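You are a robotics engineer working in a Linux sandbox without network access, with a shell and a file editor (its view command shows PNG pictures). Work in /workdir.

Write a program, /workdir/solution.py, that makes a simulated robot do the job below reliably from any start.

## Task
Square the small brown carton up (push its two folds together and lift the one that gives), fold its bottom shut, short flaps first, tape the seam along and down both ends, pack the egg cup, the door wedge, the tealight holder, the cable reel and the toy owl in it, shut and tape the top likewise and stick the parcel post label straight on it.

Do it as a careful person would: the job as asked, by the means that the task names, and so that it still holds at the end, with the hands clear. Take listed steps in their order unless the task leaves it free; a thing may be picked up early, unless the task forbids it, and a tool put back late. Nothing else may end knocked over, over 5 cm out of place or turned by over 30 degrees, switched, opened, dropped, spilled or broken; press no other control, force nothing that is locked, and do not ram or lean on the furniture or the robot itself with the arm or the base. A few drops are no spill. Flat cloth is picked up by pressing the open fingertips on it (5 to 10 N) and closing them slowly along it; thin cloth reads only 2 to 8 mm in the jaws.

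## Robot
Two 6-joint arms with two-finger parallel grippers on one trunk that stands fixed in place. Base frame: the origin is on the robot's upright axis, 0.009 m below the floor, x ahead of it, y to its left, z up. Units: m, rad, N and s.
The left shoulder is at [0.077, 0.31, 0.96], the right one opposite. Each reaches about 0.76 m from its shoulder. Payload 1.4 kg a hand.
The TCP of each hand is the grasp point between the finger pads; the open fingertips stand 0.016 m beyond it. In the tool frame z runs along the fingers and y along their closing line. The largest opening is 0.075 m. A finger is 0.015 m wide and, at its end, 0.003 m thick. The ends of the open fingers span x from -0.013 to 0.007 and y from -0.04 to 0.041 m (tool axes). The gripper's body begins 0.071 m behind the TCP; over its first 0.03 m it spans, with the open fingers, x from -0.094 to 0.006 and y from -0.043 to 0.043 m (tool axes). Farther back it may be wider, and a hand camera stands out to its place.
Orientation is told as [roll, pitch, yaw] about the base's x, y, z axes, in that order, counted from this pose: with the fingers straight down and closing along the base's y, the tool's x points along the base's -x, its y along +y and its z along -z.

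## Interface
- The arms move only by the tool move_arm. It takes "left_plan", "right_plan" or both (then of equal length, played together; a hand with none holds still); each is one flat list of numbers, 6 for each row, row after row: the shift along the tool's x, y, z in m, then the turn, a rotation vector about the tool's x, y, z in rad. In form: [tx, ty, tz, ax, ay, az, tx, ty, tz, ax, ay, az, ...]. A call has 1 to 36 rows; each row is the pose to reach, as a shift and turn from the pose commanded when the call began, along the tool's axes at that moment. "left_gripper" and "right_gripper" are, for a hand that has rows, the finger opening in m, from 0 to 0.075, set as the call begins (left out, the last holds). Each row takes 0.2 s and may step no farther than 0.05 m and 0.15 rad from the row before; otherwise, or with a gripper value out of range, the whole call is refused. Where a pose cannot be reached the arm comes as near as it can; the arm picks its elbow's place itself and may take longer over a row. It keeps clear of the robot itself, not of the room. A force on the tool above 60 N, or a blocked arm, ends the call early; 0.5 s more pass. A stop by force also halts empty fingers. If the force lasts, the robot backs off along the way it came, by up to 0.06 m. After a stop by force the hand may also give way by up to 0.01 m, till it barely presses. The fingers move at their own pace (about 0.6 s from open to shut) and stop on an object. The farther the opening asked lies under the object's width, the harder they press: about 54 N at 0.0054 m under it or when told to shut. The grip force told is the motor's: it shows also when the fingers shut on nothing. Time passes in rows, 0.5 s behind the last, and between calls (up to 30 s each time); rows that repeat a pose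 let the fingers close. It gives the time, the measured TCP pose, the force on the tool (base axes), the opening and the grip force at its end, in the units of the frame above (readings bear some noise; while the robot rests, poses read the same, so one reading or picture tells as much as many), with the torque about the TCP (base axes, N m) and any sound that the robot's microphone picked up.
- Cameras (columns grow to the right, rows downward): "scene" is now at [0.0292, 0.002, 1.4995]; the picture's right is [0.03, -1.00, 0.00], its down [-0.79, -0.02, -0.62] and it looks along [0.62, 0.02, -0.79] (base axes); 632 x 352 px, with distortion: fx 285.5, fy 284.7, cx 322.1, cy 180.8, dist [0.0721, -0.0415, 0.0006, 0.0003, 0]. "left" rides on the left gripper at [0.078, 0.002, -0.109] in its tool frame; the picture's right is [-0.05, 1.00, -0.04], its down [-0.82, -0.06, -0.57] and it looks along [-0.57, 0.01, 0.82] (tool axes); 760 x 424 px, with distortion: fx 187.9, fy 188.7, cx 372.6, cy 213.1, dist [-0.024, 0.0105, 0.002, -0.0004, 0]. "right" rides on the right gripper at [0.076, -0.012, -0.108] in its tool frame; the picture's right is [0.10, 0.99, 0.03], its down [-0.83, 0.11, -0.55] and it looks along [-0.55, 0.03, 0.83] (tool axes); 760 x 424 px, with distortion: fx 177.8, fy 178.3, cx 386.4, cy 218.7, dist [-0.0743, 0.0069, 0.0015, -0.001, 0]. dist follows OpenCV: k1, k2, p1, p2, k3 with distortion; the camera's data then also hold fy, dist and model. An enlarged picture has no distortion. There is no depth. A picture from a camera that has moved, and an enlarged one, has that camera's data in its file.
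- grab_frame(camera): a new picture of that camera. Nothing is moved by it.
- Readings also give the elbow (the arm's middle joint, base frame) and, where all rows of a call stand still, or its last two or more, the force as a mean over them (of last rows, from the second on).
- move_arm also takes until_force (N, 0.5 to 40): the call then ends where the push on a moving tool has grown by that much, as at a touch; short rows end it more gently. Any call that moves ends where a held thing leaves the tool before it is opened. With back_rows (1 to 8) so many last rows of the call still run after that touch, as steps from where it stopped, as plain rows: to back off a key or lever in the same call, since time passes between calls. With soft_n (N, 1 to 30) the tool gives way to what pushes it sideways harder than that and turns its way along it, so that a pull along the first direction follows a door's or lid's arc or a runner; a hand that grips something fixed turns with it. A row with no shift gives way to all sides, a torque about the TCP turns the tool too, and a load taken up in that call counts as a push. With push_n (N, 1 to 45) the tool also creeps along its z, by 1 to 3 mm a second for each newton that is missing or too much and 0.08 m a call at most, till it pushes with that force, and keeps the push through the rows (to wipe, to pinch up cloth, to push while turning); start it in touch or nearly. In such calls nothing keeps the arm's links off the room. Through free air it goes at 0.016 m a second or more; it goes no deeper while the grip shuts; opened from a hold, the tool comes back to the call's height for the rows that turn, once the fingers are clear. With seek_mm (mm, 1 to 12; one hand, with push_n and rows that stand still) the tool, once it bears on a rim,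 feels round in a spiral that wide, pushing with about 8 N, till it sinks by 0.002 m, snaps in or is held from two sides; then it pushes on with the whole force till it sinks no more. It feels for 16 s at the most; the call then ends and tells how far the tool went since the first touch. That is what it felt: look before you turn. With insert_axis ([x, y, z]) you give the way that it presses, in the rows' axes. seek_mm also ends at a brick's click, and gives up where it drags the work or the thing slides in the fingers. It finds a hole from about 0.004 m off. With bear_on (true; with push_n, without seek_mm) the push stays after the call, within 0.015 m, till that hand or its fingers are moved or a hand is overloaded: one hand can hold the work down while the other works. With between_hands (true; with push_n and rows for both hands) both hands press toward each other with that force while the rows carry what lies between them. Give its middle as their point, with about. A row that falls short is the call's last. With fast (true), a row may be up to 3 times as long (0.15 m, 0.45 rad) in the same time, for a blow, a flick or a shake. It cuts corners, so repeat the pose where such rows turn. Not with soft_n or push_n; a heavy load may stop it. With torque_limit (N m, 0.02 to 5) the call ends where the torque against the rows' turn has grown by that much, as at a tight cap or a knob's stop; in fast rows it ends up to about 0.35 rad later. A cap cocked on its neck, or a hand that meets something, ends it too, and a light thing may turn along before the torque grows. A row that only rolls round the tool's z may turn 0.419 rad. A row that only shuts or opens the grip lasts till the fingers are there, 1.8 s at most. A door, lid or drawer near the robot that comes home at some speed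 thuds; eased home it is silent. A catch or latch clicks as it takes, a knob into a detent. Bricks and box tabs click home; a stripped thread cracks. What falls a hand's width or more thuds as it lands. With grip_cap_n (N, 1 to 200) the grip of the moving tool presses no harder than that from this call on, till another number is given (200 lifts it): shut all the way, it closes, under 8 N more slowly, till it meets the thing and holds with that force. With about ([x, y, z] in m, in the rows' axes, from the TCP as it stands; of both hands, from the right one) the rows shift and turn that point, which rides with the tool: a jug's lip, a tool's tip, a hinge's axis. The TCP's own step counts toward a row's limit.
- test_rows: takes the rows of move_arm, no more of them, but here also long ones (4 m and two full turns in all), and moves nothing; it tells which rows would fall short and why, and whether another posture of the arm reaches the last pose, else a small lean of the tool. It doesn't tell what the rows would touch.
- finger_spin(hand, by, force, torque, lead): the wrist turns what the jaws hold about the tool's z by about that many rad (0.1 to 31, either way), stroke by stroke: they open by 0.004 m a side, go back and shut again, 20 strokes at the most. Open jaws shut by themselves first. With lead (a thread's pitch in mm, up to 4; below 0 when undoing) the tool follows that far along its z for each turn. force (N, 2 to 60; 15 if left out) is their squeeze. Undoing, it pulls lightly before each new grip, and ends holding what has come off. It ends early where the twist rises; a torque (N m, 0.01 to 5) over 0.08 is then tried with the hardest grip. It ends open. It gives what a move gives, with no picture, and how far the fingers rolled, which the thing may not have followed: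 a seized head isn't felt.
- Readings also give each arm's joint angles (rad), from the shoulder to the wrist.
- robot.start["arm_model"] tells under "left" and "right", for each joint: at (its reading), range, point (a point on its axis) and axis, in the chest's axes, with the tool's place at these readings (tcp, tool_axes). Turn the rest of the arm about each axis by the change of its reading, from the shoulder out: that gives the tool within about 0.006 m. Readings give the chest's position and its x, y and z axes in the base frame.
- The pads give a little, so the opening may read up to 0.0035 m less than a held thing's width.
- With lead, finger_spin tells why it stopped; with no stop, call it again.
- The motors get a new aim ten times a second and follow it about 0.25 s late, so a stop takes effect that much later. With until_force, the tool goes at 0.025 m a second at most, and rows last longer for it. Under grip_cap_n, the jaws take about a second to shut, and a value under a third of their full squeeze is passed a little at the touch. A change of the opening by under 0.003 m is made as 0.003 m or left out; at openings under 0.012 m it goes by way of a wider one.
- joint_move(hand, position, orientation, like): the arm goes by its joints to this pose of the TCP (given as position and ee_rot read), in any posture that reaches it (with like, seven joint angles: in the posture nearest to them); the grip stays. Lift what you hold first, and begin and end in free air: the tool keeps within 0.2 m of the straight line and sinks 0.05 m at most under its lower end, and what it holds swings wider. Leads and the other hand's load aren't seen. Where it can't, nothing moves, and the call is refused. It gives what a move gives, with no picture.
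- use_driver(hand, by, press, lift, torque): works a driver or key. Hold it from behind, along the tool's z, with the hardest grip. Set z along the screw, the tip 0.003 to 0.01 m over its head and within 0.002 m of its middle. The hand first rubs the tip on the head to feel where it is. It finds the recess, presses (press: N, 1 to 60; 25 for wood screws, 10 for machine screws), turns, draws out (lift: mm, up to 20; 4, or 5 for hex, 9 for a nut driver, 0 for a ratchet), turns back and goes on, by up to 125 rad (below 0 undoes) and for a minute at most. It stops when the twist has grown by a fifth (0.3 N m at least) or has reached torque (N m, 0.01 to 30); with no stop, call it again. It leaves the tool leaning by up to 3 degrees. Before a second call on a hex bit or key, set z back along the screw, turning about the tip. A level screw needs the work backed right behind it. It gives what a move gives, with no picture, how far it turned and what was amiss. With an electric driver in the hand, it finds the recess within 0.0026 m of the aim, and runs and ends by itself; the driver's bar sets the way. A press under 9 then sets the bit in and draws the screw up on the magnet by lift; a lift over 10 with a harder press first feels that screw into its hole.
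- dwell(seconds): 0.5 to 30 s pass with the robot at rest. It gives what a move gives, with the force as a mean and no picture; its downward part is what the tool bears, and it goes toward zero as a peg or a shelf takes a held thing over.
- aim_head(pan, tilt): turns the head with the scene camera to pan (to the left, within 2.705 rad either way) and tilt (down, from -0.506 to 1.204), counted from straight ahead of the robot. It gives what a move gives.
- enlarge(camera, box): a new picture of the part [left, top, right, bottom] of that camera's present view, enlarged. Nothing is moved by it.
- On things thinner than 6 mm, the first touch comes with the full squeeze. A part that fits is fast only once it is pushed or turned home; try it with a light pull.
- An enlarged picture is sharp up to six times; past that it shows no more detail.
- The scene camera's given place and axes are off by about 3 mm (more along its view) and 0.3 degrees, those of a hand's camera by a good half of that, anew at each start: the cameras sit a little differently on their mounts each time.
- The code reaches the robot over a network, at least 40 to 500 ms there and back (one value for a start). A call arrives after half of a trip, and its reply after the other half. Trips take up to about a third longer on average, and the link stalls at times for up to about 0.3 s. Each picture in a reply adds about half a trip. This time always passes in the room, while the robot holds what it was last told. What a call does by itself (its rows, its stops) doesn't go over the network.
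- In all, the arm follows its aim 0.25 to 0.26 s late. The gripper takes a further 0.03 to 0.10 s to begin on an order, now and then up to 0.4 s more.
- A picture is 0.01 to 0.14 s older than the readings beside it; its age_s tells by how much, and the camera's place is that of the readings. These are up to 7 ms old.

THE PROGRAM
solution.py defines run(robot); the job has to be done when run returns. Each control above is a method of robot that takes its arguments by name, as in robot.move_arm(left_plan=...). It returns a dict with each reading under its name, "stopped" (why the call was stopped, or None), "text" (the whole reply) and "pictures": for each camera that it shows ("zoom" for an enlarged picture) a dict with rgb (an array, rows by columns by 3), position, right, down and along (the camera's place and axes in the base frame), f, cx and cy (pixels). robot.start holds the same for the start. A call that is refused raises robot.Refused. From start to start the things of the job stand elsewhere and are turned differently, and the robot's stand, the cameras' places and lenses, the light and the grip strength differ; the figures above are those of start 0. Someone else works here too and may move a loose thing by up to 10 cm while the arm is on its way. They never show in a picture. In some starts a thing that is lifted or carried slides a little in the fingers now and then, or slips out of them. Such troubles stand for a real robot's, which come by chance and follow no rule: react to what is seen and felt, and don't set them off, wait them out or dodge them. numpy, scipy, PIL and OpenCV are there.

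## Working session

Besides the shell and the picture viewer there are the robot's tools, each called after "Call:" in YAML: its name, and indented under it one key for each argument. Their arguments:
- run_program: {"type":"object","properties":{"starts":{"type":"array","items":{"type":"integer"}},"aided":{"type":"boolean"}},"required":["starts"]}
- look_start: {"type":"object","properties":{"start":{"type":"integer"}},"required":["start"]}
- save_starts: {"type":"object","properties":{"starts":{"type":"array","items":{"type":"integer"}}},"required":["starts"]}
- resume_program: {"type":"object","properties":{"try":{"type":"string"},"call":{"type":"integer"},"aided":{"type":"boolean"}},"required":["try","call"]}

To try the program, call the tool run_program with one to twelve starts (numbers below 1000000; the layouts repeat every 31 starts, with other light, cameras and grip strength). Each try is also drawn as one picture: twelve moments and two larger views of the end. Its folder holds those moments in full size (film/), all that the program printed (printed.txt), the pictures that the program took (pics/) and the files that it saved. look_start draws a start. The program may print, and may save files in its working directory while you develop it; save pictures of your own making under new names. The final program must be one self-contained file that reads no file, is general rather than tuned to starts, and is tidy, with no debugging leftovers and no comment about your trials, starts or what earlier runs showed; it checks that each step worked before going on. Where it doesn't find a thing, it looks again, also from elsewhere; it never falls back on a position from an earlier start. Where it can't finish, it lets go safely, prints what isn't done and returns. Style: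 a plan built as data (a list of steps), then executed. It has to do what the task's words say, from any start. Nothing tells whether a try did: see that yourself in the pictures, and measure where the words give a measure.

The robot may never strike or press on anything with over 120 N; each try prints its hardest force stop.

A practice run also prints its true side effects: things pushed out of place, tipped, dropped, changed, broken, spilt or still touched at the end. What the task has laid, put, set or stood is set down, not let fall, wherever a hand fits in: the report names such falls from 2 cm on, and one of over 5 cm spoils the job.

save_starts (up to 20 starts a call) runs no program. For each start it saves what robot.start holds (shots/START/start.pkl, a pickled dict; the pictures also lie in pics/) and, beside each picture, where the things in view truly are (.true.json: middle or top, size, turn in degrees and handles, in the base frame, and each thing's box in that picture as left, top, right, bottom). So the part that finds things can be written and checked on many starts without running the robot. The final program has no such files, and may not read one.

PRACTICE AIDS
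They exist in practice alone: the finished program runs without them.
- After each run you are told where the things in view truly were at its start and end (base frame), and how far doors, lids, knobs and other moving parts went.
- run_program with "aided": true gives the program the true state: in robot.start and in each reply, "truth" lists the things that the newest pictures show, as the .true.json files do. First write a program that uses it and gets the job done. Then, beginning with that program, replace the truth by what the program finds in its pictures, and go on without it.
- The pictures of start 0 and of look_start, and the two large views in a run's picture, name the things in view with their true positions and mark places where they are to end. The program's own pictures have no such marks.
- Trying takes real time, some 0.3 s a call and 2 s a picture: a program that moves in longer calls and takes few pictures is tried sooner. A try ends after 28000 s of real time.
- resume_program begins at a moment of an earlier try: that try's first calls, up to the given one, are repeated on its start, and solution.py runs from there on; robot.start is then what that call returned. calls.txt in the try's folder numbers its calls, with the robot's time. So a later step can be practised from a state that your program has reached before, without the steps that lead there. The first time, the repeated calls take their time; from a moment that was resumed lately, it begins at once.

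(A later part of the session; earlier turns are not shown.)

```bash
cd /workdir && wc -l src/*.py && cat src/pack.py
```

```text
   209 src/bench.py
    44 src/carry.py
   110 src/dev.py
    58 src/fake.py
   386 src/find.py
   129 src/fold.py
   190 src/handle.py
     1 src/head.py
   248 src/kin.py
   107 src/label.py
    80 src/main.py
   129 src/pack.py
   263 src/rig.py
   201 src/see.py
   142 src/square.py
   240 src/tape.py
    78 src/tools.py
   143 src/touch.py
  2758 total
from tape import *  # LOCAL

# ---------------------------------------------------------------- packing

# Where each thing goes on the carton's floor, the tilt at which the hand fits in with it there,
# and how high over its foot the fingertips can still hold it, which keeps them off the tray's rim.
SLOTS = {'egg cup': (0.005, -0.008, 0, 0.014), 'door wedge': (0.053, 0.034, 30, 0.013), 'tealight holder': (-0.056, -0.034, 32, 0.008),
         'cable reel': (0.058, -0.032, 32, 0.012), 'toy owl': (-0.04, 0.038, 22, 0.011)}


def gripping(item, yaw, tilt, roll=0, height=0.009, along=0.0):
    """The hand on a thing from above, tilted toward its camera's side, which faces this yaw in the thing's axes."""
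    side = item.pose.R @ heading(yaw * DEG)
    R = rot(side, roll * DEG) @ axes(leaning(-side, tilt * DEG), side)
    height = max(height - 0.015 * abs(R[2, 1]), 0.001 + abs(R[2, 1]) * (item.half[1] + 0.004))
    return Pose(item.pose.at(along, 0, height - 0.016 * R[2, 2] - item.half[2]), R)


def grip_yaws(bench, name, item):
    """The sides that a thing can be taken from, each with how little room the fingertips have there."""
    yaws, others = {}, [box for other, box in bench.items.items() if other != name]
    long = item.half[0] > 1.5 * item.half[1]
    for yaw in (-20, 0, 20, 160, 180, 200) if long else range(0, 360, 15):
        tips = item.pose.at(np.outer((-1, 1), (item.half[1] + 0.014) * heading((yaw + 90) * DEG)))
        gaps = [np.maximum(box.distance(tips), norm((tips - box.pose.p)[:, :2]) - box.half[0]).min() for box in others]
        gaps.append(abs((bench.tray.half - np.abs(bench.tray.pose.local(tips)))[:, :2].min()) if bench.tray.distance(item.pose.p) > 0.03
                    else max(0, (bench.tray.half - np.abs(bench.tray.pose.local(tips)))[:, :2].min()))
        yaws[yaw] = min(shortfall(min(gaps), 0.012), 2) + (0.3 if long and yaw % 180 else 0)
    return yaws, others


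def grip_for_packing(bench, name, item):
    """The right hand's best side for a thing, at the tilt that it is packed with, and its cost."""
    tilt, (yaws, others) = SLOTS[name][2], grip_yaws(bench, name, item)
    return choose(bench.rig, 'right', {(yaw, tilt): cost for yaw, cost in yaws.items()},
                  lambda *o: [gripping(item, *o), gripping(item, *o).moved(0.07 * UP)], 0.075, [others] * 2, ('table', 'tray', 'arm', *ITEMS))


def take_item(bench, hand, name, *grip):
    take_up(bench, hand, name, lambda hand=None: bench.find_item(name, hand), lambda item: gripping(item, *grip),
            2 * bench.items[name].half[1], 14)


def pass_over(bench, name):
    """The left hand sets a thing down where the right one reaches it."""
    rig, item = bench.rig, bench.items[name]
    yaws, others = grip_yaws(bench, name, item)
    spot = bench.free_spot(bench.packing_spot + (0.01, 0.22), 0.07, 0.06, [name])
    hold = SLOTS[name][3], item.half[1] - item.half[0]

    def set_down(turn):
        return Box(level_pose(*spot, bench.level + item.half[2], turn * DEG), item.half)

    def best(options, pose):
        return choose(rig, 'left', options, lambda *o: [pose(*o), pose(*o).moved(0.07 * UP)], 0.075,
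                      [others + rig.obstacles['table'] + [bench.tray]] * 2, ('table', 'tray', 'arm', *ITEMS))[0]

    grip = best({(yaw, tilt, roll, *hold): abs(tilt - 15) / 100 + abs(roll) / 30 + yaws[yaw]
                 for yaw in yaws for tilt in range(-20, 56, 6) for roll in range(-40, 41, 10)}, lambda *o: gripping(item, *o))
    turn, = best({(turn - grip[0],): grip_for_packing(bench, name, set_down(turn))[1] for turn in range(45, 256, 15)},
                 lambda turn: gripping(set_down(turn), *grip))
    take_item(bench, 'left', name, *grip)
    lay_down(bench, 'left', gripping(set_down(turn), *grip))
    rig.park()


def way_in(bench, pose):
    """Poses that lead down to this one in the carton, keeping the hand off its flaps as far as there is room."""
    rig, carton = bench.rig, bench.carton
    middles, radii = rig.balls('right', rig.arm['right'].inverse([pose])[0][0])
    local, inner = carton.pose.local(middles), vec(Carton.LENGTH, Carton.WIDTH) / 2
    way = []
    for lift, margins in ((0.2, (.03, .03)), (0.16, (.03, .03)), (0.125, (.02, .03)), (0.09, (.02, .02)), (0.06, (.02, .01))):
        low = local[:, 2] - radii + min(lift, 0.16) < Carton.HEIGHT / 2 + Carton.FLAP + 0.02
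        least = margins - inner - (local[low, :2] - radii[low, None]).min(0)
        most = inner - margins - (local[low, :2] + radii[low, None]).max(0)
        shift = np.where(least < most, np.clip(0, least, most), (least + most) / 2)
        way.append(pose.moved(carton.pose.R @ np.r_[shift, lift]))
    return way + [pose.moved(0.045 * UP), pose.moved(-0.003 * UP)]


def put_in(bench, name):
    rig, carton, half = bench.rig, bench.carton, bench.items[name].half
    x, y, tilt, _ = SLOTS[name]
    slot = Box(Pose(np.r_[carton.pose.at(x, y, 0)[:2], bench.level + 0.008 + half[2]], carton.lid().R), half)
    way = way_in(bench, gripping(slot, 180 * (x > 0), tilt).turned(carton.pose.R[:, 0], 4.5 * y))
    rig.travel('right', way[0])
    bench.confirm_carton()
    bench.confirm_load('right')
    gone = way[:1]
    try:
        for pose in way[1:]:
            rig.move({'right': pose}, step=0.012, rest=1)
            state(bench, np.round((rig.pose('right').p - pose.p) * 1000))  # DEV
            require(rig.pose('right').p[2] < pose.p[2] + 0.018, 'the hand has caught on the carton')
            gone.append(pose)
        rig.grip('right', min(0.075, rig.width('right') + 0.012))
        bench.let_go('right', way[-1])
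    finally:
        rig.move({'right': gone[::-1]}, step=0.015)


def is_packed(bench, name):
    """Whether the right hand's camera sees the thing in the carton."""
    carton = bench.carton
    floor = carton.pose.at([(x, y, -0.02) for x in (-0.07, 0, 0.07) for y in (-0.04, 0.04)])
    view = bench.hand_view('right', floor, UP, carton.panels())
    bench.rig.park()
    colour = DEEP_YELLOW if ITEMS[name][0] is YELLOW else ITEMS[name][0]
    found = patches(view, opened(coloured(view, bench.level, colour), 3), floor[0, 2], 0.0003, 0.008)
    log('packed?', name, [(np.round(carton.pose.local(p.pose.p)[:2], 3), round(p.area, 4)) for p in found], true_item(bench, name))  # DEV
    return any(np.all(np.abs(carton.pose.local(patch.pose.p)[:2]) < (0.115, 0.08)) for patch in found)


def pack(bench, name):
    if not bench.attempt or see_item(bench.overview(), bench.level, name, bench.floor) or not is_packed(bench, name):
        set_carton(bench, bench.packing_spot, ACROSS, 0.035)
        bench.rig.park()
        grip, cost = grip_for_packing(bench, name, bench.find_item(name))
        if cost > 0.6:
            pass_over(bench, name)
            grip, cost = grip_for_packing(bench, name, bench.find_item(name))
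        bench.find_carton()
        take_item(bench, 'right', name, *grip)
        put_in(bench, name)
        require(is_packed(bench, name), 'the %s is not to be seen in the carton' % name)
    del bench.items[name]
    bench.rig.obstacles.pop(name, None)
    bench.find_carton()
```

```bash
cd /workdir; ls; ls tries 2>/dev/null | tail -15
```

```text
dry
exp
lg
mk
mont.py
old
pics
runs
shots
solution.py
src
start0
sub.py
tmp
zs
```

```bash
cd /workdir && cat src/bench.py src/main.py
```

```text
from touch import *  # LOCAL

# ---------------------------------------------------------------- what is known of the table


class Bench:
    """The table and the things on it, as the head's camera places them."""

    def __init__(self, rig):
        self.rig = rig
        self.items, self.load, self.taken = {}, dict.fromkeys(HANDS), {}
        self.wide = self.view = self.level = self.table = self.tray = self.spot = self.packing_spot = self.squaring_place = None
        self.carton = self.shapes = self.gun = self.gun_home = self.gun_rest = self.label = self.label_plan = None
        self.attempt, self.lane = 0, 0.0

    def view_of(self, point, half):
        """An enlarged picture from the head, this far (rad) to either side of a point."""
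        wide = self.wide
        reach = min(half * wide.K[0, 0], wide.w / 2 - 1) * vec(1, wide.h / wide.w)
        middle = np.clip(wide.project(point), reach, vec(wide.w, wide.h) - reach)
        self.view = self.rig.look('scene', [*middle - reach, *middle + reach])
        return self.view

    def overview(self):
        return self.view_of(self.wide.pose.at(0, 0, 1), 0.8)

    def hand_view(self, hand, points, side=UP, boxes=()):
        rig = self.rig
        rig.travel(hand, rig.arm[hand].forward(viewing_postures(rig, hand, points, side, boxes)[0]))
        return rig.look(hand)

    def seek(self, name, see, place, half, hand=None):
        """Looks where a thing should be, then all over the table with the arms aside, then through the free hands."""
        found = hand and see(self.rig.look(hand)) or see(self.view_of(place, half))
        if not found:
            self.rig.park()
            found = see(self.view_of(place, half)) or see(self.overview())
            found = found and (see(self.view_of(getattr(found, 'pose', found).p, half)) or found)
        for hand, y in zip(HANDS, (0.1, -0.45)):
            if not found and self.load[hand] is None:
                found = see(self.hand_view(hand, ring(0.2, 0) + vec(self.table.at(0.2, 0.65, 0)[0], y, self.level)))
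                self.rig.park(hand)
        if not found:
            raise Failed('the %s is not to be seen' % name)
        return found

    def find_table(self):
        """Turns the head till it sees the flat carton, whose size tells the table's height."""
        guess = self.rig.now['chest position'][2] - 0.22
        for pan in (-0.3, 0.1, -0.7):
            self.rig.call('aim_head', pan=pan, tilt=1.0)
            self.wide = self.rig.look('scene')
            view = self.overview()
            carton = search_carton(view, guess, card_votes(view, guess, [], 4), 4, flat_carton(0.5, 0, guess, -90 * DEG), range(-80, 90, 10))
            found = see_level(self.view_of(carton.pose.p, 0.42), carton, guess)
            if found:
                self.level, self.table = found[0], see_table(self.wide, found[0])
                self.rig.obstacles['table'] = [Box(self.table * Pose([0.4, 0.66, -0.3]), (0.41, 0.68, 0.3))]
                self.rig.obstacles['back'] = [Box(self.table * Pose([0.7, 1.0, 0]), (0.21, 0.35, 0.08))]
                return self.expect(found[1])
        raise Failed('the carton is not to be seen')

    def expect(self, carton, *others):
        """The carton should be like this from now on, though it may turn out like one of the others."""
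        self.carton = carton.renamed()
        self.shapes = [self.carton] + [other.renamed() for other in others]
        self.rig.obstacles['carton'] = carton.panels()

    def see_carton(self, view):
        others = [box for name in ('tape gun', 'leaflet', *ITEMS) for box in self.rig.obstacles.get(name, ())]
        return see_carton(view, self.level, others, self.shapes)

    def find_carton(self):
        self.expect(self.seek('carton', self.see_carton, self.carton.pose.p, 0.47))
        compare(self)  # DEV
        return self.carton

    def confirm_carton(self):
        """Makes sure that the carton was not moved while the arms were on their way."""
        pose, seen = self.carton.pose, self.see_carton(self.view_of(self.carton.pose.p, 0.47))
        if seen and (norm(seen.pose.p - pose.p) > 0.012 or seen.pose.angle_to(pose) > 7 * DEG):
            self.expect(seen)
            raise Failed('the carton has been moved')

    def floor(self, eye, point):
        """The height that a loose thing stands at there; None where none can be seen, being off the table or behind something."""
        boxes = [Box(box.pose, box.half + 0.005) for name in ('carton', 'tape gun') for box in self.rig.obstacles.get(name, ())]
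        if self.rig.obstacles['table'][0].distance(point) > 0.04 or ray_depths(eye, (point - eye)[None], boxes)[0] < 1:
            return None
        return self.level + 0.004 * (self.tray is None or self.tray.distance(point) < 0.01)

    def find_item(self, name, hand=None):
        place = self.items[name].pose.p if name in self.items else self.table.at(0.2, 1.05, 0)
        item = self.seek(name, lambda view: see_item(view, self.level, name, self.floor), place, 0.3, hand)
        self.items[name], self.rig.obstacles[name] = item, [item]
        return item

    def find_gun(self, hand=None):
        def see(view):
            return see_gun(view, self.level, *self.rig.obstacles['table'], self.gun, 1 - 0.1 * self.attempt)

        self.gun = self.seek('tape gun', see, self.gun.at(0.07, 0, 0) if self.gun else self.table.at(0.25, 0.3, 0), 0.35, hand)
        self.rig.obstacles['tape gun'] = gun_boxes(self.gun)
        return self.gun

    def see_label(self, view=None):
        return see_label(view or self.view_of(self.label.p, 0.22), self.level, self.level + FEEDER_HEIGHT, AHEAD, self.rig.obstacles['leaflet'])

    def find_label(self):
        place = self.label.p if self.label else self.table.at(0.4, 0.8, FEEDER_HEIGHT)
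        self.label = self.seek('label', self.see_label, place, 0.22)
        self.rig.obstacles['feeder'] = [Box(self.label * Pose([0.026, 0, -FEEDER_HEIGHT / 2]), (0.06, 0.06, FEEDER_HEIGHT / 2))]
        return self.label

    def hold(self, hand, name, pose):
        """Notes that the hand has gripped a thing in this pose."""
        rig, self.load[hand], self.taken[hand] = self.rig, name, pose
        rig.obstacles.pop(name, None)
        if name in ITEMS:
            item = self.items[name]
            ends = item.pose.at(np.outer((-1, 1), (item.half[0] - item.half[1]) * AHEAD))
            rig.held[hand] = np.c_[pose.local(ends), np.full(2, item.half[1] + 0.003)]
        else:
            self.gun_home = self.gun_home or self.gun
            rig.held[hand] = np.c_[pose.local(self.gun.at(GUN_BALLS[:, :3])), GUN_BALLS[:, 3]]
            rig.payload[hand] = (GUN_WEIGHT, pose.local(self.gun.at(0.1, 0.01, 0)))

    def let_go(self, hand, pose=None):
        """Notes that the hand's load now stands where the hand has this pose or, with no pose, that it is lost."""
        rig, name = self.rig, self.load[hand]
        self.load[hand], rig.held[hand], rig.payload[hand] = None, None, (0.0, np.zeros(3))
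        if pose and name in ITEMS:
            self.items[name] = Box(pose * self.taken[hand].inv() * self.items[name].pose, self.items[name].half)
            rig.obstacles[name] = [self.items[name]]
        elif pose:
            self.gun = pose * self.taken[hand].inv() * self.gun
            rig.obstacles[name] = gun_boxes(self.gun)

    def has_lost(self, hand):
        return self.load[hand] not in (None, 'label') and self.rig.width(hand) < 0.01

    def confirm_load(self, hand):
        require(not self.has_lost(hand), 'the %s has slipped out of the hand' % self.load[hand])

    def free_spot(self, wish, radius, inset, ignore=(), shape=((0, 0, 0),)):
        """The place nearest to this one that leaves so much room round a shape and lies so far from the table's edge."""
        steps = np.arange(-0.25, 0.25, 0.005)
        spots = np.array([(wish[0] + x, wish[1] + y, self.level + 0.012) for x in steps for y in steps])
        room = np.min([box.distance(spots[:, None] + shape).min(1) for name, boxes in self.rig.obstacles.items()
                       if name not in ('table', *ignore) for box in boxes], 0)
        lack = np.maximum(radius - room, 0) + np.maximum(inset - self.table.local(spots)[:, 0], 0)
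        return spots[(norm(spots[:, :2] - wish[:2]) + 4 * lack).argmin(), :2]


def survey(bench):
    rig = bench.rig
    for hand in HANDS:
        rig.jump(hand, PARK[hand])
    bench.find_table()
    compare(bench, True)  # DEV
    rig.obstacles['leaflet'] = [see_leaflet(bench.wide, bench.level) or Box(bench.table * Pose([0.7, 0.5, 0]), (0.2, 0.3, 0.3))]
    bench.find_gun()
    bench.find_label()
    middle = np.mean([bench.find_item(name).pose.p for name in ITEMS], 0)
    bench.tray = see_tray(bench.view_of(middle, 0.3), bench.level, middle)
    rig.obstacles['tray'] = [bench.tray]
    bench.spot = bench.free_spot(vec(0.37, -0.19), 0.165, 0.105, ('carton', 'tape gun'))
    bench.packing_spot = bench.free_spot(vec(0.37, bench.spot[1] - 0.12), 0.15, 0.095, ('carton', 'tape gun'))
    log('table', bench.table, 'spots', bench.spot, bench.packing_spot)  # DEV


def fit_arm(hand, views, carton, level):
    """The joint offsets, shift and camera mount with which all these pictures show the carton where it is."""
    arm, boxes = Arm(hand), carton.panels()

    def model(x):
        arm.shift = x[6:9]
        for view in views:
            view.pose = arm.forward(view.q + x[:6]) * Pose(x[9:12], rotv(x[12:])) * view.mount
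            view.arms = arm.balls(view.q + x[:6], view.opening)
        return boxes

    spreads = vec(.008, .01, .012, .04, .025, .04, .012, .008, .01, .002, .002, .002, .003, .003, .003)
    return fit_outline(views, level, model, spreads, (0.2, 0.14, 0.08, 0.05, 0.03, 0.02, 0.015))


def calibrate(bench, hand):
    """Learns where the hand truly is, by looking at the flat carton in postures as unlike as can be."""
    rig, carton = bench.rig, bench.find_carton()
    rim = carton.pose.at([(u, 0, v) for u in np.linspace(-.185, .185, 7) for v in (-.125, .125)] +
                         [(u, 0, v) for u in (-.185, .185) for v in (-.09, -.03, .03, .09)])
    rig.obstacles['carton'] = [Box(bench.table * Pose([0.4, 0.66, 0]), (0.45, 0.7, 0.08))]
    postures, picked, views = viewing_postures(rig, hand, rim)[:100], [0], []
    while len(picked) < 6:
        picked.append(norm((postures[:, None] - postures[picked]) * [2, 2, 2, 1, 1, .7]).min(1).argmax())
    for q in sorted(postures[picked], key=lambda q: q[5]):
        rig.travel(hand, rig.arm[hand].forward(q))
        rig.wait(0.5)
        views.append(rig.look(hand))
        views[-1].q, views[-1].opening = rig.read_joints(hand), rig.width(hand)
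    rig.park(hand)
    bench.expect(carton)
    bench.confirm_carton()
    x, share = fit_arm(hand, views, carton, bench.level)
    log('calib', hand, np.round(x[:6] / DEG, 1), np.round(x[6:12] * 1000, 1), '%.2f' % share)  # DEV
    require(share > 0.6 - 0.04 * bench.attempt, 'the %s hand does not find the carton where the head saw it' % hand)
    rig.offset[hand], rig.arm[hand].shift, rig.lens[hand] = x[:6], x[6:9], Pose(x[9:12], rotv(x[12:]))
    rig.aim[hand] = Aim(rig.pose(hand))
    rig.travel(hand, PARK[hand])
from label import *  # LOCAL

# ---------------------------------------------------------------- the plan

ATTEMPTS = 8


def shutting(end, peak, seconds):
    return [('fold the short %s flaps' % end, fold_short_flaps, peak, seconds),
            ('fold the long %s flaps' % end, fold_long_flaps, peak, seconds),
            ('tape the %s seam from one end' % end, tape_end),
            ('turn the carton end for end', half_turn),
            ('tape the %s seam from the other end' % end, tape_end)]


PLAN = [('find the things', survey),
        ('calibrate the left hand', calibrate, 'left'),
        ('calibrate the right hand', calibrate, 'right'),
        ('lay the tape gun aside', lay_gun_aside),
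        ('square the carton up', square_up),
        ('stand the carton bottom up', stand_bottom_up),
        ('lay the tape gun ready', lay_gun_ready),
        *shutting('bottom', 150, 30),
        ('turn the carton over', turn_over),
        *[('pack the ' + name, pack, name) for name in ITEMS],
        *shutting('top', 142, 120),
        ('stick the label on', stick_label),
        ('put the tape gun back', put_gun_back)]


def get_clear(bench):
    """Takes the hands off what they touch, lays what they hold back where it was and parks them."""
    rig = bench.rig

    def lift(hand):
        if bench.has_lost(hand):
            bench.let_go(hand)
        if rig.room(hand, rig.joints(hand)[None], None, ('arm', 'stand'))[0] < 0.02:
            pose = rig.pose(hand).moved(-0.015 * unit(rig.aim[hand].force))
            rig.move({hand: [rig.pose(hand), pose, pose.back(0.02).moved(0.07 * UP + rig.random.normal(0, rig.whim / 30, 3))]}, step=0.012)

    try:
        rig.move({hand: rig.pose(hand) for hand in HANDS})
        lift('right')
    finally:
        lift('left')
    for hand in HANDS:
        if bench.load[hand] not in (None, 'label'):
            lay_down(bench, hand, bench.taken[hand])
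    rig.park()


def carry_out(bench, name, step, *arguments):
    """Tries a step till its own checks pass; the first few repeats each go about it more firmly and more freely."""
    for count in range(ATTEMPTS):
        bench.attempt = min(count, 3)
        bench.rig.whim = 0.15 * bench.attempt
        try:
            if bench.attempt:
                get_clear(bench)
                if bench.carton:
                    bench.find_carton()
            begin_step(bench, name)  # DEV
            step(bench, *arguments)
            return True
        except (Failed, ValueError, LookupError, ArithmeticError, cv2.error) as trouble:
            print('%s: %s' % (name, trouble))
            failed_step(bench, trouble)  # DEV
    return False


def run(robot):
    bench = Bench(Rig(robot))
    bench = dev_begin(bench, PLAN)  # DEV
    for k, step in enumerate(PLAN):
        if not carry_out(bench, *step):
            carry_out(bench, 'let go', get_clear)
            print('Not done: %s.' % '; '.join(name for name, *_ in PLAN[k:]))
            return
    print('The parcel is packed, taped and labelled.')
```

View /workdir/tmp/a.png

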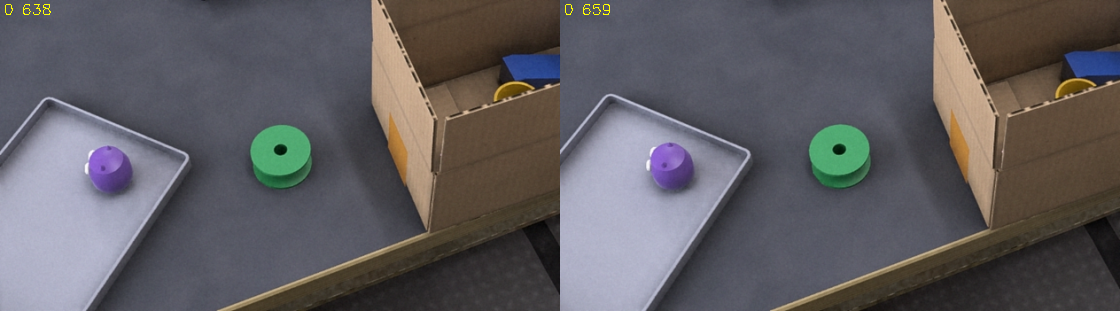

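```bash
cd /workdir && cat src/kin.py
```

```text
import copy
import itertools
import math

import cv2
import numpy as np
from scipy.optimize import least_squares, minimize
from scipy.spatial.transform import Rotation

# ---------------------------------------------------------------- geometry

AHEAD, LEFT, UP = np.eye(3)
R_DOWN = np.diag([-1.0, 1.0, -1.0])
DEG = math.pi / 180
HANDS = ('left', 'right')
OTHER = {'left': 'right', 'right': 'left'}


class Failed(Exception):
    """A step could not be done."""


class NoWay(Failed):
    """An arm cannot get to where it is wanted."""


def require(condition, trouble):
    if not condition:
        raise Failed(trouble)


def vec(*a):
    return np.array(a, float)


def norm(v):
    return np.linalg.norm(v, axis=-1)


def unit(v):
    v = np.asarray(v, float)
    return v / np.maximum(norm(v), 1e-12)[..., None]


def rotv(v):
    return cv2.Rodrigues(np.asarray(v, float))[0]


def rot(axis, angle):
    return rotv(np.asarray(axis, float) * float(angle))


def rlog(R):
    return Rotation.from_matrix(R).as_rotvec()


def spins(axis, angles):
    """Rotations about one coordinate axis, for an array of angles."""
    i, j = (axis + 1) % 3, (axis + 2) % 3
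    R = np.zeros(np.shape(angles) + (3, 3))
    R[..., axis, axis] = 1
    R[..., i, i] = R[..., j, j] = np.cos(angles)
    R[..., j, i] = np.sin(angles)
    R[..., i, j] = -R[..., j, i]
    return R


def from_rpy(rpy):
    return Rotation.from_euler('xyz', rpy).as_matrix() @ R_DOWN


def to_rpy(R):
    return Rotation.from_matrix(R @ R_DOWN).as_euler('xyz')


def axes(z, x):
    """Tool axes with the fingers along z and the camera's side toward x."""
    z = unit(z)
    y = unit(np.cross(z, x))
    return np.column_stack([np.cross(y, z), y, z])


def heading(yaw):
    return vec(math.cos(yaw), math.sin(yaw), 0)


def bearing(v):
    return math.atan2(v[1], v[0])


def leaning(toward, tilt):
    """The downward direction, tilted toward a level one."""
    return math.sin(tilt) * np.asarray(toward) - math.cos(tilt) * UP


def wrap(angle, period=2 * math.pi):
    return (angle + period / 2) % period - period / 2


class Pose:
    """A place and three axes (the columns of R)."""

    def __init__(self, p, R=None):
        self.p = np.array(p, float)
        self.R = np.eye(3) if R is None else np.array(R, float)

    def __mul__(self, other):
        return Pose(self.p + self.R @ other.p, self.R @ other.R)

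    def inv(self):
        return Pose(-self.R.T @ self.p, self.R.T)

    def at(self, *local):
        return np.asarray(local[0] if len(local) == 1 else local, float) @ self.R.T + self.p

    def local(self, points):
        return (np.asarray(points, float) - self.p) @ self.R

    def moved(self, shift):
        return Pose(self.p + shift, self.R)

    def back(self, distance):
        return Pose(self.p - distance * self.R[:, 2], self.R)

    def turned(self, axis, angle, about=None):
        R = rot(axis, angle)
        about = self.p if about is None else about
        return Pose(about + R @ (self.p - about), R @ self.R)

    def toward(self, other, share):
        return Pose(self.p + share * (other.p - self.p), rotv(share * rlog(other.R @ self.R.T)) @ self.R)

    def angle_to(self, other):
        return float(norm(rlog(other.R @ self.R.T)))


class Box:
    """A block, given by the pose of its middle and its half sizes."""
    SIGNS = np.array(list(itertools.product((-1, 1), repeat=3)), float)

    def __init__(self, pose, half):
        self.pose, self.half = pose, np.array(half, float)

    def corners(self):
        return self.pose.at(self.SIGNS * self.half)

    def distance(self, points):
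        d = np.abs(self.pose.local(points)) - self.half
        return norm(np.maximum(d, 0)) + np.minimum(d.max(-1), 0)


# ---------------------------------------------------------------- the arms

class Arm:
    """An arm's kinematics. Its joints: swivel, shoulder, elbow, wrist pitch, wrist yaw and roll."""
    LINKS = np.array([[0.02, 0, 0], [0, 0, 0.264], [0.245, 0, 0.06], [0, 0, -0.074], [0, 0, 0], [-0.044, 0, -0.1663]])
    SHAFTS = (2, 1, 1, 1, 0, 2)
    ZERO = vec(0, 0, 1, 1, 0, 0) * math.pi / 2
    LOW = vec(-2.5, -1.536, 0.035, -1.536, -1.536, -2.059)
    HIGH = vec(2.5, 2.059, 3.054, 1.536, 1.536, 2.059)
    STIFFNESS = vec(80, 80, 80, 10, 10, 10)
    FRICTION = vec(0.3, 1.2, 0.8, 0.05, 0.07, 0.04)
    WAYS = unit([way for way in itertools.product((-1, 0, 1), repeat=3) if any(way)])
    # balls (x, y, z, radius) that cover a finger and the rest of the hand, in the tool's axes
    FINGER = np.array([[0, .002, .011, .006], [-.004, .003, -.001, .009], [-.001, .006, -.018, .010],
                       [-.018, .005, -.014, .010], [-.005, .009, -.036, .013], [-.033, .008, -.03, .012],
                       [-.008, .014, -.058, .016], [-.048, .012, -.048, .014], [-.072, .014, -.066, .016]])
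    HAND = np.array([[x, y, -.088, .02] for x in (-.008, -.043, -.078) for y in (-.027, 0, .027)] +
                    [[-.044, 0, -.12, .032], [-.044, 0, -.166, .045], [.015, 0, -.125, .012],
                     [.045, 0, -.125, .012], [.085, 0, -.122, .028]])
    # among all the balls: the camera and what is held, those at the shoulder and those from there to past the elbow
    OUTRIGGERS, SHOULDER, UPPER = slice(31, -9), slice(-9, -7), slice(-9, -2)

    def __init__(self, hand):
        self.side = 1 if hand == 'right' else -1
        self.shift = np.zeros(3)

    @property
    def base(self):
        return vec(0.06, -0.3 * self.side, 0.96) + self.shift

    def joints(self, reading):
        s = self.side
        return vec(s * reading[0], reading[1], reading[3], reading[4], s * (math.pi / 2 - reading[5]), -s * reading[6])

    def chain(self, q):
        """The tool's place and axes, and each joint's place and shaft; q may be an array of postures."""
        q = np.asarray(q, float) - self.ZERO
        p, R = self.base + np.zeros(q.shape[:-1] + (3,)), np.eye(3)
        points, shafts = [], []
        for i, shaft in enumerate(self.SHAFTS):
            R = R @ spins(shaft, q[..., i])
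            points.append(p)
            shafts.append(R[..., shaft])
            p = p + R @ self.LINKS[i]
        return p, R @ R_DOWN, np.stack(points, -2), np.stack(shafts, -2)

    def forward(self, q):
        return Pose(*self.chain(q)[:2])

    def inverse(self, poses):
        """The postures for a list of poses, and the room (rad) that each has to the arm's limits."""
        return self.solve(np.array([pose.p for pose in poses]), np.array([pose.R for pose in poses]))

    def solve(self, p, R):
        R = R @ R_DOWN
        wrist = p - R @ self.LINKS[5] - self.base
        swivel = np.arctan2(wrist[:, 1], wrist[:, 0])
        M = spins(2, -swivel) @ R
        pitch = wrap(np.arctan2(M[:, 0, 2], M[:, 2, 2]) + 1.0) - 1.0
        link = -self.LINKS[3, 2]
        out = norm(wrist[:, :2]) - self.LINKS[0, 0] + link * np.sin(pitch)
        up = wrist[:, 2] + link * np.cos(pitch)
        upper, fore = self.LINKS[1, 2], norm(self.LINKS[2])
        cosine = (out ** 2 + up ** 2 - upper ** 2 - fore ** 2) / (2 * upper * fore)
        bend = np.arccos(np.clip(cosine, -1, 1))
        shoulder = np.arctan2(out, up) - np.arctan2(fore * np.sin(bend), upper + fore * np.cos(bend))
        elbow = bend + math.atan2(self.LINKS[2, 2], self.LINKS[2, 0])
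        q = np.column_stack([swivel, shoulder, elbow, pitch + math.pi - shoulder - elbow,
                             -np.arcsin(np.clip(M[:, 1, 2], -1, 1)), np.arctan2(M[:, 1, 0], M[:, 1, 1])])
        stretch = 8 * (upper + fore - np.hypot(out, up))
        return q, np.minimum(np.minimum(q - self.LOW, self.HIGH - q).min(1), stretch)

    def reachable(self, pose):
        """The pose itself or, if it is just out of reach, the same place with the tool turned as little as need be."""
        for angle in np.arange(0, 25, 1.5) * DEG:
            R = Rotation.from_rotvec(angle * self.WAYS).as_matrix() @ pose.R
            slack = self.solve(pose.p, R)[1]
            if slack.max() > 0:
                return Pose(pose.p, R[slack.argmax()])
        raise Failed('the %s arm cannot reach there' % HANDS[self.side > 0])

    def torques(self, q, force, point):
        """What the joints must give for the tool to exert this force at a point given in its own axes."""
        p, R, points, shafts = self.chain(q)
        at = p + np.einsum('...ij,...j->...i', R, point)
        return np.einsum('...ji,...i->...j', np.cross(shafts, at[..., None, :] - points), force)

    def balls(self, q, opening, held=None):
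        """Middles and radii of balls that cover the fingers (first), the hand, what it holds and the links."""
        p, R, points, _ = self.chain(q)
        finger = self.FINGER + [0, opening / 2, 0, 0]
        local = np.vstack([finger, finger * [1, -1, 1, 1], self.HAND] + ([] if held is None else [held]))
        middles = [p[..., None, :] + np.einsum('...ij,kj->...ki', R, local[:, :3])]
        for joint, shares in ((1, (0.0, 0.25, 0.5, 0.75, 1.0)), (2, (0.25, 0.5, 0.75, 1.0))):
            a, b = points[..., joint, None, :], points[..., joint + 1, None, :]
            middles.append(a + vec(*shares)[:, None] * (b - a))
        return np.concatenate(middles, -2), np.r_[local[:, 3], .055, .05, .045, .045, .06, .065, .05, .04, .045]
```

```bash
cd /workdir && cat tmp/pk.py tmp/ck.py; python3 tmp/pk.py 067 | head -70
```

```text
import glob,re,sys
for d in sorted(sum((glob.glob('/workdir/runs/%s_start*'%p) for p in sys.argv[1:]),[])):
    L=open(d+'/log.txt').read(); o=[]
    for part in L.split('===== ')[1:]:
        if not part.startswith('pack'): continue
        st=re.findall(r'^>> \[([^\]]*)\] \[[^\]]*\] \[[^\]]*\] \[([^\]]*)\]',part,re.M)
        if len(st)>=6:
            x=[float(s[1].split(',')[0]) for s in st]; y=[float(s[1].split(',')[1]) for s in st]
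            o.append('%s %s c%.0f,%.0f%s'%(part[9:11],','.join('%d'%float(v) for v in st[5][0].split()),1000*(x[5]-x[0]),1000*(y[5]-y[0]),' L'+max(re.findall(r'leant on something, up to (\d+)',part),key=int) if 'leant' in part else ''))
    if o: print(d[-10:].split('start')[1],'|'.join(o))
"""load a checkpoint with the present solution.py: g (globals), b (bench)"""
import sys,os,runpy
sys.path.insert(0,'/workdir/src')
from tools import *
os.makedirs('/workdir/tmp/w',exist_ok=True); os.chdir('/workdir/tmp/w')
G=runpy.run_path('/workdir/solution.py'); g=G['run'].__globals__
g['log']=print
def ck(run,n):
    b=g['restore'](run.replace('s','_start'),n); b.rig.whim=0; b.__dict__.setdefault('lane',0.); return b
0 eg 7,-2,11 c1,-1|do -1,-3,5 c0,0|te 22,2,21 c-1,-1 L6|te 26,1,21 c2,-1 L7|te 26,2,20 c2,0 L6|te 5,1,7 c4,3
10 eg 7,-3,6 c0,0|do 1,-2,4 c0,0|te 25,0,14 c2,0 L7|ca 5,-2,6 c0,-1|to 1,1,4 c0,0
11 eg 14,-2,9 c1,0|do 1,-2,5 c0,0|te 31,0,15 c4,0 L8|ca 19,-3,13 c1,-3 L6|to 2,2,4 c1,2
12 eg 13,-3,10 c2,-1|do 5,5,4 c1,2 L4|te 32,6,13 c1,2 L9|ca 29,5,12 c5,-1 L9|to -1,8,1 c2,13
14 eg 11,-3,9 c4,5 L4|do 1,-2,4 c-1,-4|te 39,-3,18 c4,-1 L10|te 5,-1,5 c3,-1 L5|ca 15,-5,10 c2,-1 L5|to 1,-2,3 c0,1
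16 eg 14,1,11 c2,1 L5|do 3,-2,9 c0,0|te 29,3,18 c4,0 L7|ca 21,-1,19 c1,0 L7|ca 22,-1,18 c1,0 L7|ca 27,0,17 c3,0 L7|to 1,2,3 c0,0
3 eg 11,-2,9 c2,0 L5|do 2,1,3 c0,0|te 29,5,13 c-2,5 L8|ca 28,1,12 c4,0 L8|to -3,5,-1 c0,12
4 eg 8,-3,5 c1,-1|do 0,-1,4 c0,0|te 29,-1,13 c-1,-1 L8|ca 17,-3,9 c-3,-1 L5|to 1,-1,4 c0,1
6 eg 12,-2,7 c2,3 L5|do 1,-1,5 c0,0|te 1,1,6 c-4,1|ca 2,0,4 c0,0|to 1,-1,2 c-1,1
9 eg 6,-5,8 c4,6|do 1,0,4 c0,0|te 2,2,5 c1,3|ca 12,-5,9 c2,0 L5|to 2,2,2 c1,7
```

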